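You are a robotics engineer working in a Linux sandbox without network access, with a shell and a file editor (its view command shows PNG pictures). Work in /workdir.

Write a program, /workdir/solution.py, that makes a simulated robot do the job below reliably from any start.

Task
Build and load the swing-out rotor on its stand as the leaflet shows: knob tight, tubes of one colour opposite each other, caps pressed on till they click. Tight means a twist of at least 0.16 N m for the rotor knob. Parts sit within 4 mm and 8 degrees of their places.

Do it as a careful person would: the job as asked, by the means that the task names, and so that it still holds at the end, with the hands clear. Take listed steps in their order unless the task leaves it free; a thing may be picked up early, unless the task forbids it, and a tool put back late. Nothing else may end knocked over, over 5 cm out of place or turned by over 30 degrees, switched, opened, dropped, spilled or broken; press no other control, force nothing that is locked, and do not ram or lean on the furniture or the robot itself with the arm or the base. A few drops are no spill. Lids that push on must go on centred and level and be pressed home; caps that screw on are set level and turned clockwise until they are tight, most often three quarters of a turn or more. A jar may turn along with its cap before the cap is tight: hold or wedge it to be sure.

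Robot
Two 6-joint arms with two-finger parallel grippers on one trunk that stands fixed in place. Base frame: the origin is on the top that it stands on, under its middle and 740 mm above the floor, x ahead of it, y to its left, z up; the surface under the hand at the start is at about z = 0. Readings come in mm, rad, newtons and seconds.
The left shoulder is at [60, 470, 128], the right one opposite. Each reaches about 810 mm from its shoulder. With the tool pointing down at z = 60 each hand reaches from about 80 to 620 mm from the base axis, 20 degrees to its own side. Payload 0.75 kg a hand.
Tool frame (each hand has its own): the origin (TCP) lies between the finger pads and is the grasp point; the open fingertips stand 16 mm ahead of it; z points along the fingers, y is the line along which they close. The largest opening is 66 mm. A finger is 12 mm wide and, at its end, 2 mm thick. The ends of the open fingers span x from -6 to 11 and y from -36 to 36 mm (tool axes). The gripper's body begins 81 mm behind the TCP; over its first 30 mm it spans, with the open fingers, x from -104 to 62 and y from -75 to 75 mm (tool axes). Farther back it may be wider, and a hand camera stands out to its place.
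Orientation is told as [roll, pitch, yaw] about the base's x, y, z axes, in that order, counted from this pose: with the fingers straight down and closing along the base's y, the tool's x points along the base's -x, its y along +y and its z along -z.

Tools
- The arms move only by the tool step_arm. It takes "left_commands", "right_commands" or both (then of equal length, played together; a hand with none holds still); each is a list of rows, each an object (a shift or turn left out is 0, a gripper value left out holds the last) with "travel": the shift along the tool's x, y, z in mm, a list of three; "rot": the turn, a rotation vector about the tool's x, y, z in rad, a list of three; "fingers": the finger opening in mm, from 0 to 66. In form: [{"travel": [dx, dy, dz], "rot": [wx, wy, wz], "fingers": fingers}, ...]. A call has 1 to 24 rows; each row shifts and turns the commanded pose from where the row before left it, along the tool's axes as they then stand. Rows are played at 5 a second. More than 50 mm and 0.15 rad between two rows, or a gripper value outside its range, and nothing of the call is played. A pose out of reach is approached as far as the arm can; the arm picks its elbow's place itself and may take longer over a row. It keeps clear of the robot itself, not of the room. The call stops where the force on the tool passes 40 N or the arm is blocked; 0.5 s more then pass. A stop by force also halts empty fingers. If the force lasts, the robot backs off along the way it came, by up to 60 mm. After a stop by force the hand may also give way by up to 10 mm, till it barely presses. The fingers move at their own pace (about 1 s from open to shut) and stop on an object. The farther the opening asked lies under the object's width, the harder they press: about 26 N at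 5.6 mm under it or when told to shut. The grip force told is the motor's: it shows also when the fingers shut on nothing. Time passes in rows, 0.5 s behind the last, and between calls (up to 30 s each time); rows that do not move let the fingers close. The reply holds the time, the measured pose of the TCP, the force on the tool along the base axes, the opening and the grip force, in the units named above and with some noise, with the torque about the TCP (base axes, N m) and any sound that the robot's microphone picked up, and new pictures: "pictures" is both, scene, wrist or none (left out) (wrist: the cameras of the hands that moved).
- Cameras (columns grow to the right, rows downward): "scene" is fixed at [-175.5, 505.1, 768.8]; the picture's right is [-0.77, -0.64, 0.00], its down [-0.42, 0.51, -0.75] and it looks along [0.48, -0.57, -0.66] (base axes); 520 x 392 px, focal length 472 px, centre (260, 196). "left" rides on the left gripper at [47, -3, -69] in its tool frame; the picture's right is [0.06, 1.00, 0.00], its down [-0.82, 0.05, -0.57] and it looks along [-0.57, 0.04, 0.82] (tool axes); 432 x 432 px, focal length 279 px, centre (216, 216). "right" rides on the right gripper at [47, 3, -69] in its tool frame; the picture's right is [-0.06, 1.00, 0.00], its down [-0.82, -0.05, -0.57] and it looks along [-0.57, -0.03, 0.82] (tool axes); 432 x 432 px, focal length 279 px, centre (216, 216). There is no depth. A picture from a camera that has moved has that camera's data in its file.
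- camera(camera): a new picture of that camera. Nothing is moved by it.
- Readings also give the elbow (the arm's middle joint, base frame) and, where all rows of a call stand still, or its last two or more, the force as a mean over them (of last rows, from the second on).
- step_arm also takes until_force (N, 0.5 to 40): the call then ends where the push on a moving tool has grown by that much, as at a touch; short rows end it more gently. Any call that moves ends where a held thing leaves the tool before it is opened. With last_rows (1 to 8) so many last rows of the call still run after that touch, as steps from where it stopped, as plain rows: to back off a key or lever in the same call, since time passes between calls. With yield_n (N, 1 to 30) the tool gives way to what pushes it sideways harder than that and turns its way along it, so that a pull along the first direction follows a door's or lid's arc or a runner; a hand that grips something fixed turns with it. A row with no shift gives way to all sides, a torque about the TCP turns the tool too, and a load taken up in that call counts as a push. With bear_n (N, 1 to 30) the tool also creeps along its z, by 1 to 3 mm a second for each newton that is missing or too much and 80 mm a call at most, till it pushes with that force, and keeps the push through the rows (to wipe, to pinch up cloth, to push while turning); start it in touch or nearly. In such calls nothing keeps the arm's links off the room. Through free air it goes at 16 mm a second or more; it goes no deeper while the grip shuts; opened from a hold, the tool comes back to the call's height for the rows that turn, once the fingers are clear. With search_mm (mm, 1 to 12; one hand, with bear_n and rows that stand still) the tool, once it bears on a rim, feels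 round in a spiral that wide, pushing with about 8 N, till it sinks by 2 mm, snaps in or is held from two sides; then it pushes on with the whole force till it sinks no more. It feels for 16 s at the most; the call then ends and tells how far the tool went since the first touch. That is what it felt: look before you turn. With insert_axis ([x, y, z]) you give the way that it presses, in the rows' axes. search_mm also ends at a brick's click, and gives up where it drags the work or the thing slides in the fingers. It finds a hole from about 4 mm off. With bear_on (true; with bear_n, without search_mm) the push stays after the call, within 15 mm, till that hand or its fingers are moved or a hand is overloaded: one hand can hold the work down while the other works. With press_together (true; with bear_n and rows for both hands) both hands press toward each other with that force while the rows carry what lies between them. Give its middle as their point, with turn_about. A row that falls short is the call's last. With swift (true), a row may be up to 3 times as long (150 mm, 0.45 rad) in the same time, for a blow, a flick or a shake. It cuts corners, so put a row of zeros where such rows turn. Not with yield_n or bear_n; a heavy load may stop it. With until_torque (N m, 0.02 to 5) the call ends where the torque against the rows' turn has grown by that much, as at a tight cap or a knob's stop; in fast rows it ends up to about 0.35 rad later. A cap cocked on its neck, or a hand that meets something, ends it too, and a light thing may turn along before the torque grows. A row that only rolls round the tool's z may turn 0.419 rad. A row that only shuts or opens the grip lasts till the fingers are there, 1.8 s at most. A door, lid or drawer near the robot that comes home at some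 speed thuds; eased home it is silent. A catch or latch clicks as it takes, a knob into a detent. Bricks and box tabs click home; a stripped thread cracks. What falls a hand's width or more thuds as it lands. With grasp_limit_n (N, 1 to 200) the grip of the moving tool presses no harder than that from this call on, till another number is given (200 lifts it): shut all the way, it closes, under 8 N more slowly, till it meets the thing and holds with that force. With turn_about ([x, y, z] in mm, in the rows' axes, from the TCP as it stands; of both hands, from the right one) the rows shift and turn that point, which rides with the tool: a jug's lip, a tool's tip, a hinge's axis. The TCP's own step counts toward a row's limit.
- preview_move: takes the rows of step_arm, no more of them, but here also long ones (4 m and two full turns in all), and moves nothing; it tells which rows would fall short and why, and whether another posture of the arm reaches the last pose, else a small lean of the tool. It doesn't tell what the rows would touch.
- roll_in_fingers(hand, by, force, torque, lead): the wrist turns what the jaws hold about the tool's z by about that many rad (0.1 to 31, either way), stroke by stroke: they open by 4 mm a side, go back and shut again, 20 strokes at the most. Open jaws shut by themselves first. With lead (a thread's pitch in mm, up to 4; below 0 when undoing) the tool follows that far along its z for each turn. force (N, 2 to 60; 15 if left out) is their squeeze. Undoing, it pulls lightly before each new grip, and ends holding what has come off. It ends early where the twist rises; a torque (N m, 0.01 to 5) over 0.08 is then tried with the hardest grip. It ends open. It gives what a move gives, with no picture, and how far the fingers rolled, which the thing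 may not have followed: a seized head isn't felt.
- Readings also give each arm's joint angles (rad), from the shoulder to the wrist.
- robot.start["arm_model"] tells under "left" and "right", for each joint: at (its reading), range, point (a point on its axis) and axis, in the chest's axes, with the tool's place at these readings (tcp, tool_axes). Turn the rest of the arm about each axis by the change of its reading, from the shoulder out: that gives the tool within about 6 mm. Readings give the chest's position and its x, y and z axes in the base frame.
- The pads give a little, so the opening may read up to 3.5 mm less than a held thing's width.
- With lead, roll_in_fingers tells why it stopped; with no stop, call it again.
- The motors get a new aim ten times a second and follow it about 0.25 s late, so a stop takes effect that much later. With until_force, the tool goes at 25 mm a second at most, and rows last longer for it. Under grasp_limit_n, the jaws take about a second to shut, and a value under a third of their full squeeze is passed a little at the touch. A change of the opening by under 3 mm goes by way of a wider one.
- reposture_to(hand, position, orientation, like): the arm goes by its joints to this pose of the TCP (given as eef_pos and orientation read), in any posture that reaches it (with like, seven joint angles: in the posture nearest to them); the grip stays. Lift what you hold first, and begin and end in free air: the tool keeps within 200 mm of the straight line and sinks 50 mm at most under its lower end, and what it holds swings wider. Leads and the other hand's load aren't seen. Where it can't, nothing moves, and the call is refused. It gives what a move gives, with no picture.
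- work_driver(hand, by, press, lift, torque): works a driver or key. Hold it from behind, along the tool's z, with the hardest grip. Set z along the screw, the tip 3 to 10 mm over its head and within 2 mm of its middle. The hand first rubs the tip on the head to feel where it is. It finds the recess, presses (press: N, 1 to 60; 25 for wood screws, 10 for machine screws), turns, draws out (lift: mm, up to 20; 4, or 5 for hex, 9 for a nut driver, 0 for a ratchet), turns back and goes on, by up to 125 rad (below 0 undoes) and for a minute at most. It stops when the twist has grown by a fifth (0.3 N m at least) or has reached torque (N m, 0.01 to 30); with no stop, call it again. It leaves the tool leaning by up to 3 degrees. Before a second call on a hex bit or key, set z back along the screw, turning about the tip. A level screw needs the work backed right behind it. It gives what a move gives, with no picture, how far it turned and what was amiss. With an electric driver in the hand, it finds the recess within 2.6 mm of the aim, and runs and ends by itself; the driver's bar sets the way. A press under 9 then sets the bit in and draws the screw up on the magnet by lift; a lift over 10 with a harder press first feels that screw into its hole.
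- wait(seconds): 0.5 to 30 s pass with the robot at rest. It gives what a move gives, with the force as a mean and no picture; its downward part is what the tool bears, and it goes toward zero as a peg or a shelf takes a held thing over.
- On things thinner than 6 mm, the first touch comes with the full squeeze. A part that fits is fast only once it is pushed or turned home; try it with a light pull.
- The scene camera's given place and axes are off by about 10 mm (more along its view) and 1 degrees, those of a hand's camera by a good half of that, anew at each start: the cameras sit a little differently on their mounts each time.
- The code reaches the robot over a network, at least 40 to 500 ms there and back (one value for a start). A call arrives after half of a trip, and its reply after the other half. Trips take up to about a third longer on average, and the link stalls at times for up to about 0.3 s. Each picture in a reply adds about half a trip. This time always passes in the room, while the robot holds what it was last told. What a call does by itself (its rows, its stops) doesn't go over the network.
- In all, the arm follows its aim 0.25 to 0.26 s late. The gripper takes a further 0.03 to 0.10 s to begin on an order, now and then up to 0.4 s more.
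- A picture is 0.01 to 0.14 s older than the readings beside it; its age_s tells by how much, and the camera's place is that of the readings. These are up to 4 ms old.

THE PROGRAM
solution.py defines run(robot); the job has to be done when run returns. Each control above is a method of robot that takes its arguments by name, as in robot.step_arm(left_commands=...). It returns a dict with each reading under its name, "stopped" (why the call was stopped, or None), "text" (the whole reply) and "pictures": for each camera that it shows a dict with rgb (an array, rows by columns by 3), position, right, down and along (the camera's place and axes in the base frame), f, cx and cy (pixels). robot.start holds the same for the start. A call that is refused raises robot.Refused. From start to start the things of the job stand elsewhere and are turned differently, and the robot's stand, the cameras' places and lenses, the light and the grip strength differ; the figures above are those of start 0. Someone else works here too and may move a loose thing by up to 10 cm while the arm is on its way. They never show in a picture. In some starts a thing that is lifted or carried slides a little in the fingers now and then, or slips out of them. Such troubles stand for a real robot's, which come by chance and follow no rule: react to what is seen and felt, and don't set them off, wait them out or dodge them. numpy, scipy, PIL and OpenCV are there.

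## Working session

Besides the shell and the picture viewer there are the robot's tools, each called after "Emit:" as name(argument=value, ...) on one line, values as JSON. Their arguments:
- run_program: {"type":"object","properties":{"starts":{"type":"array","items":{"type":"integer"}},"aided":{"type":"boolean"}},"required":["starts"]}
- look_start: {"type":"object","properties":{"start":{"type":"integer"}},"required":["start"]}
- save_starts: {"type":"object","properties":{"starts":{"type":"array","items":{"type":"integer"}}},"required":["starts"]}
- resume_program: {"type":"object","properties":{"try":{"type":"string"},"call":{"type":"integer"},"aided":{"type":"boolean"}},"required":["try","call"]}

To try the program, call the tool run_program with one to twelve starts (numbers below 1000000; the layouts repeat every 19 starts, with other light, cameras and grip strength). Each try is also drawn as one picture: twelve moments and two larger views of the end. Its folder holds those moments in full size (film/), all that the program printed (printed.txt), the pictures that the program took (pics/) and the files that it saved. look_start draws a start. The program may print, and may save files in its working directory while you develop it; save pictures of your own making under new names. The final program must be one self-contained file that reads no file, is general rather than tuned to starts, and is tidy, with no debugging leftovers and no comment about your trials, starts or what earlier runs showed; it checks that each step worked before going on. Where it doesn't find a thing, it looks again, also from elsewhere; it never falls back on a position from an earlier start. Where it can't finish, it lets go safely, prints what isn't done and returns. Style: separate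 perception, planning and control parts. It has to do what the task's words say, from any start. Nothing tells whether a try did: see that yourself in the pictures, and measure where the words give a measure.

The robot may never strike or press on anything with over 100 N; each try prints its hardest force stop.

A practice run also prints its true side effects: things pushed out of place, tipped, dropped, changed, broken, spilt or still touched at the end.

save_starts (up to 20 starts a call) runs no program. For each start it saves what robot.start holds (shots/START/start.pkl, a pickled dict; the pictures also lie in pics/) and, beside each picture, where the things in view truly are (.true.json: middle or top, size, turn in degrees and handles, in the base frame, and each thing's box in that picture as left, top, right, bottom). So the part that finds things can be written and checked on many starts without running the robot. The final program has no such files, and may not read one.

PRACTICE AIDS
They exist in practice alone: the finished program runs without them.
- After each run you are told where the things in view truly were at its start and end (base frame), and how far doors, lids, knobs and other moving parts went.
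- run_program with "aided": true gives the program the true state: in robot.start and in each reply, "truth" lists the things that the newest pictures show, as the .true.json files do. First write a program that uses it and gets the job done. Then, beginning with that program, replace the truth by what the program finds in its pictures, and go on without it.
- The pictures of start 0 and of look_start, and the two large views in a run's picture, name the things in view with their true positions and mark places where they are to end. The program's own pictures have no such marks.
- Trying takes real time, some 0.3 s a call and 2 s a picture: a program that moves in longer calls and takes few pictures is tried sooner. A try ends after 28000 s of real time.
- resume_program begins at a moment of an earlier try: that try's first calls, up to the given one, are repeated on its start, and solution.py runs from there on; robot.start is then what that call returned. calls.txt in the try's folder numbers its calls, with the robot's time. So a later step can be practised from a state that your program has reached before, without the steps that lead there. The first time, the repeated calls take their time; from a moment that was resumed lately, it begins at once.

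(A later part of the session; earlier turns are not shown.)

View /workdir/v/m.jpg

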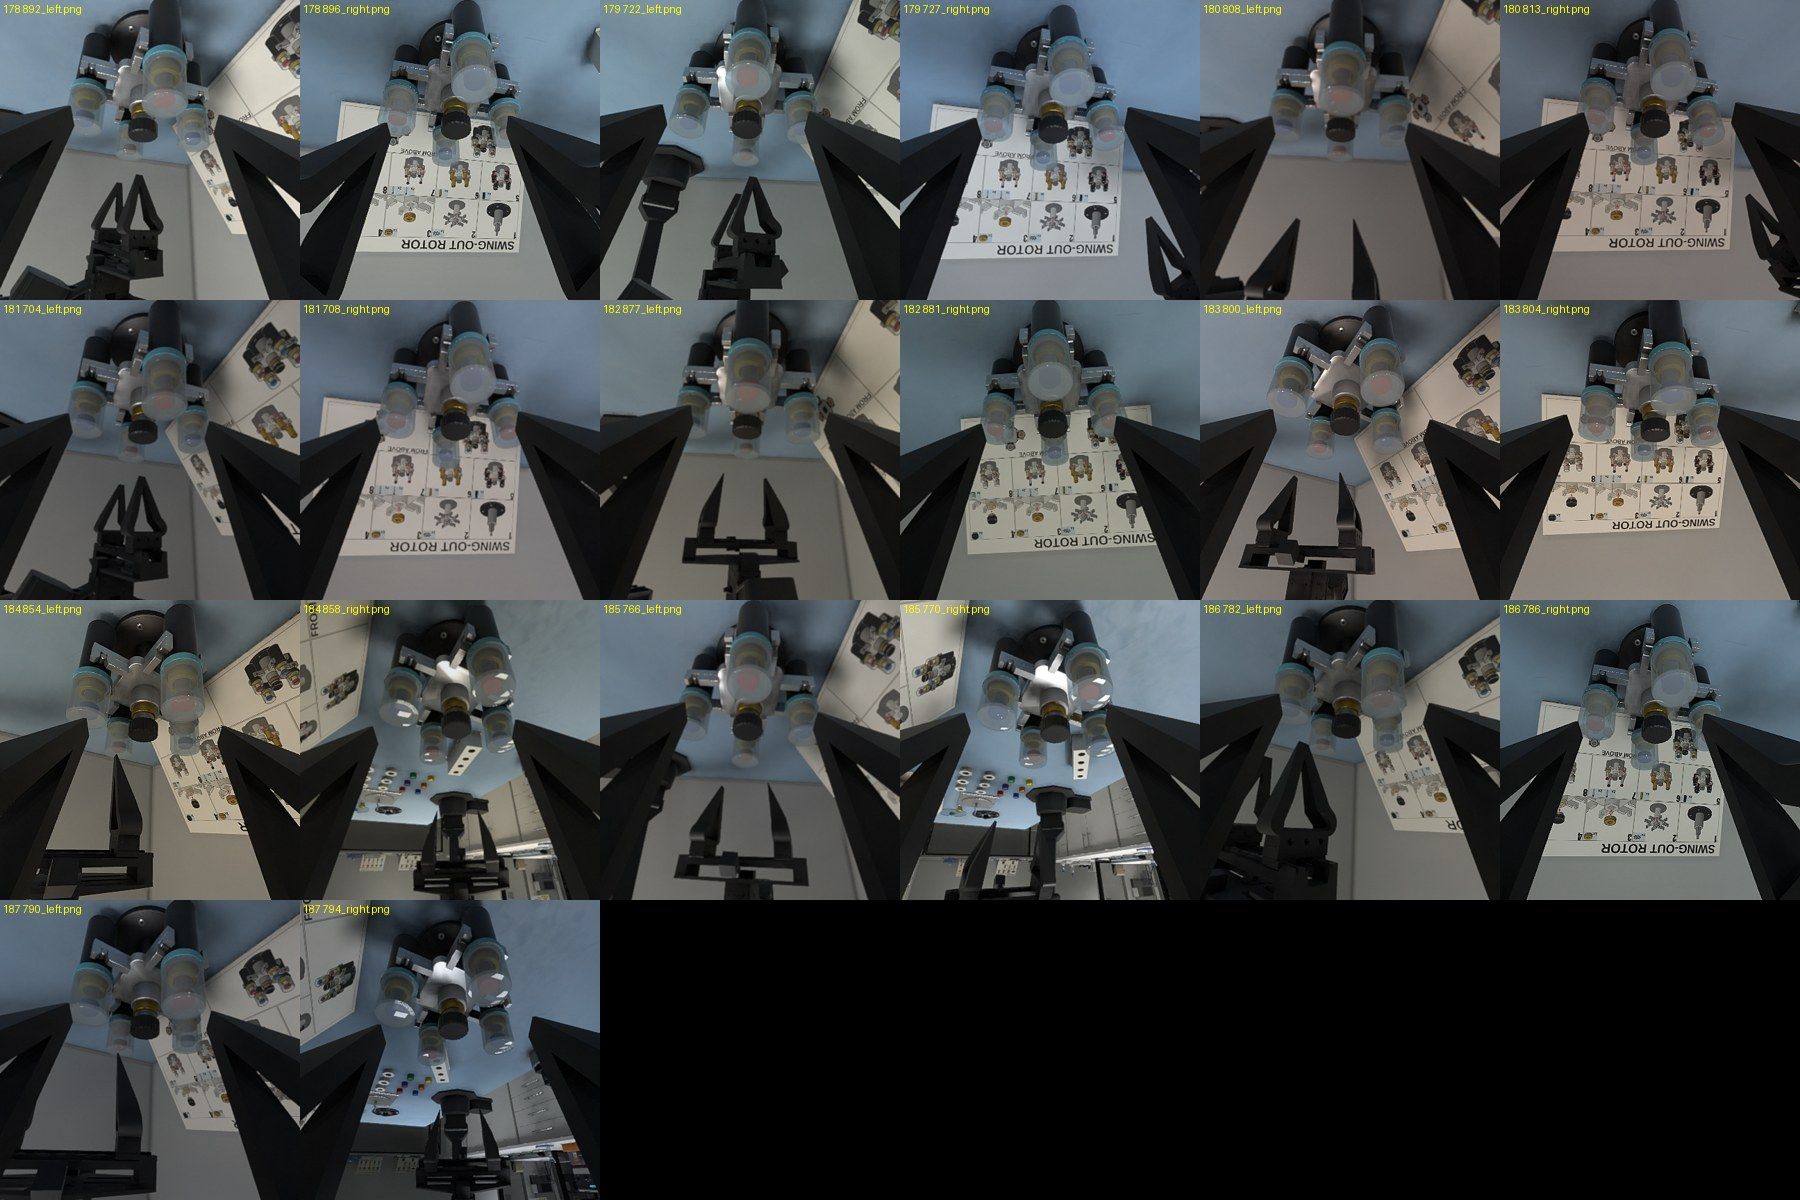

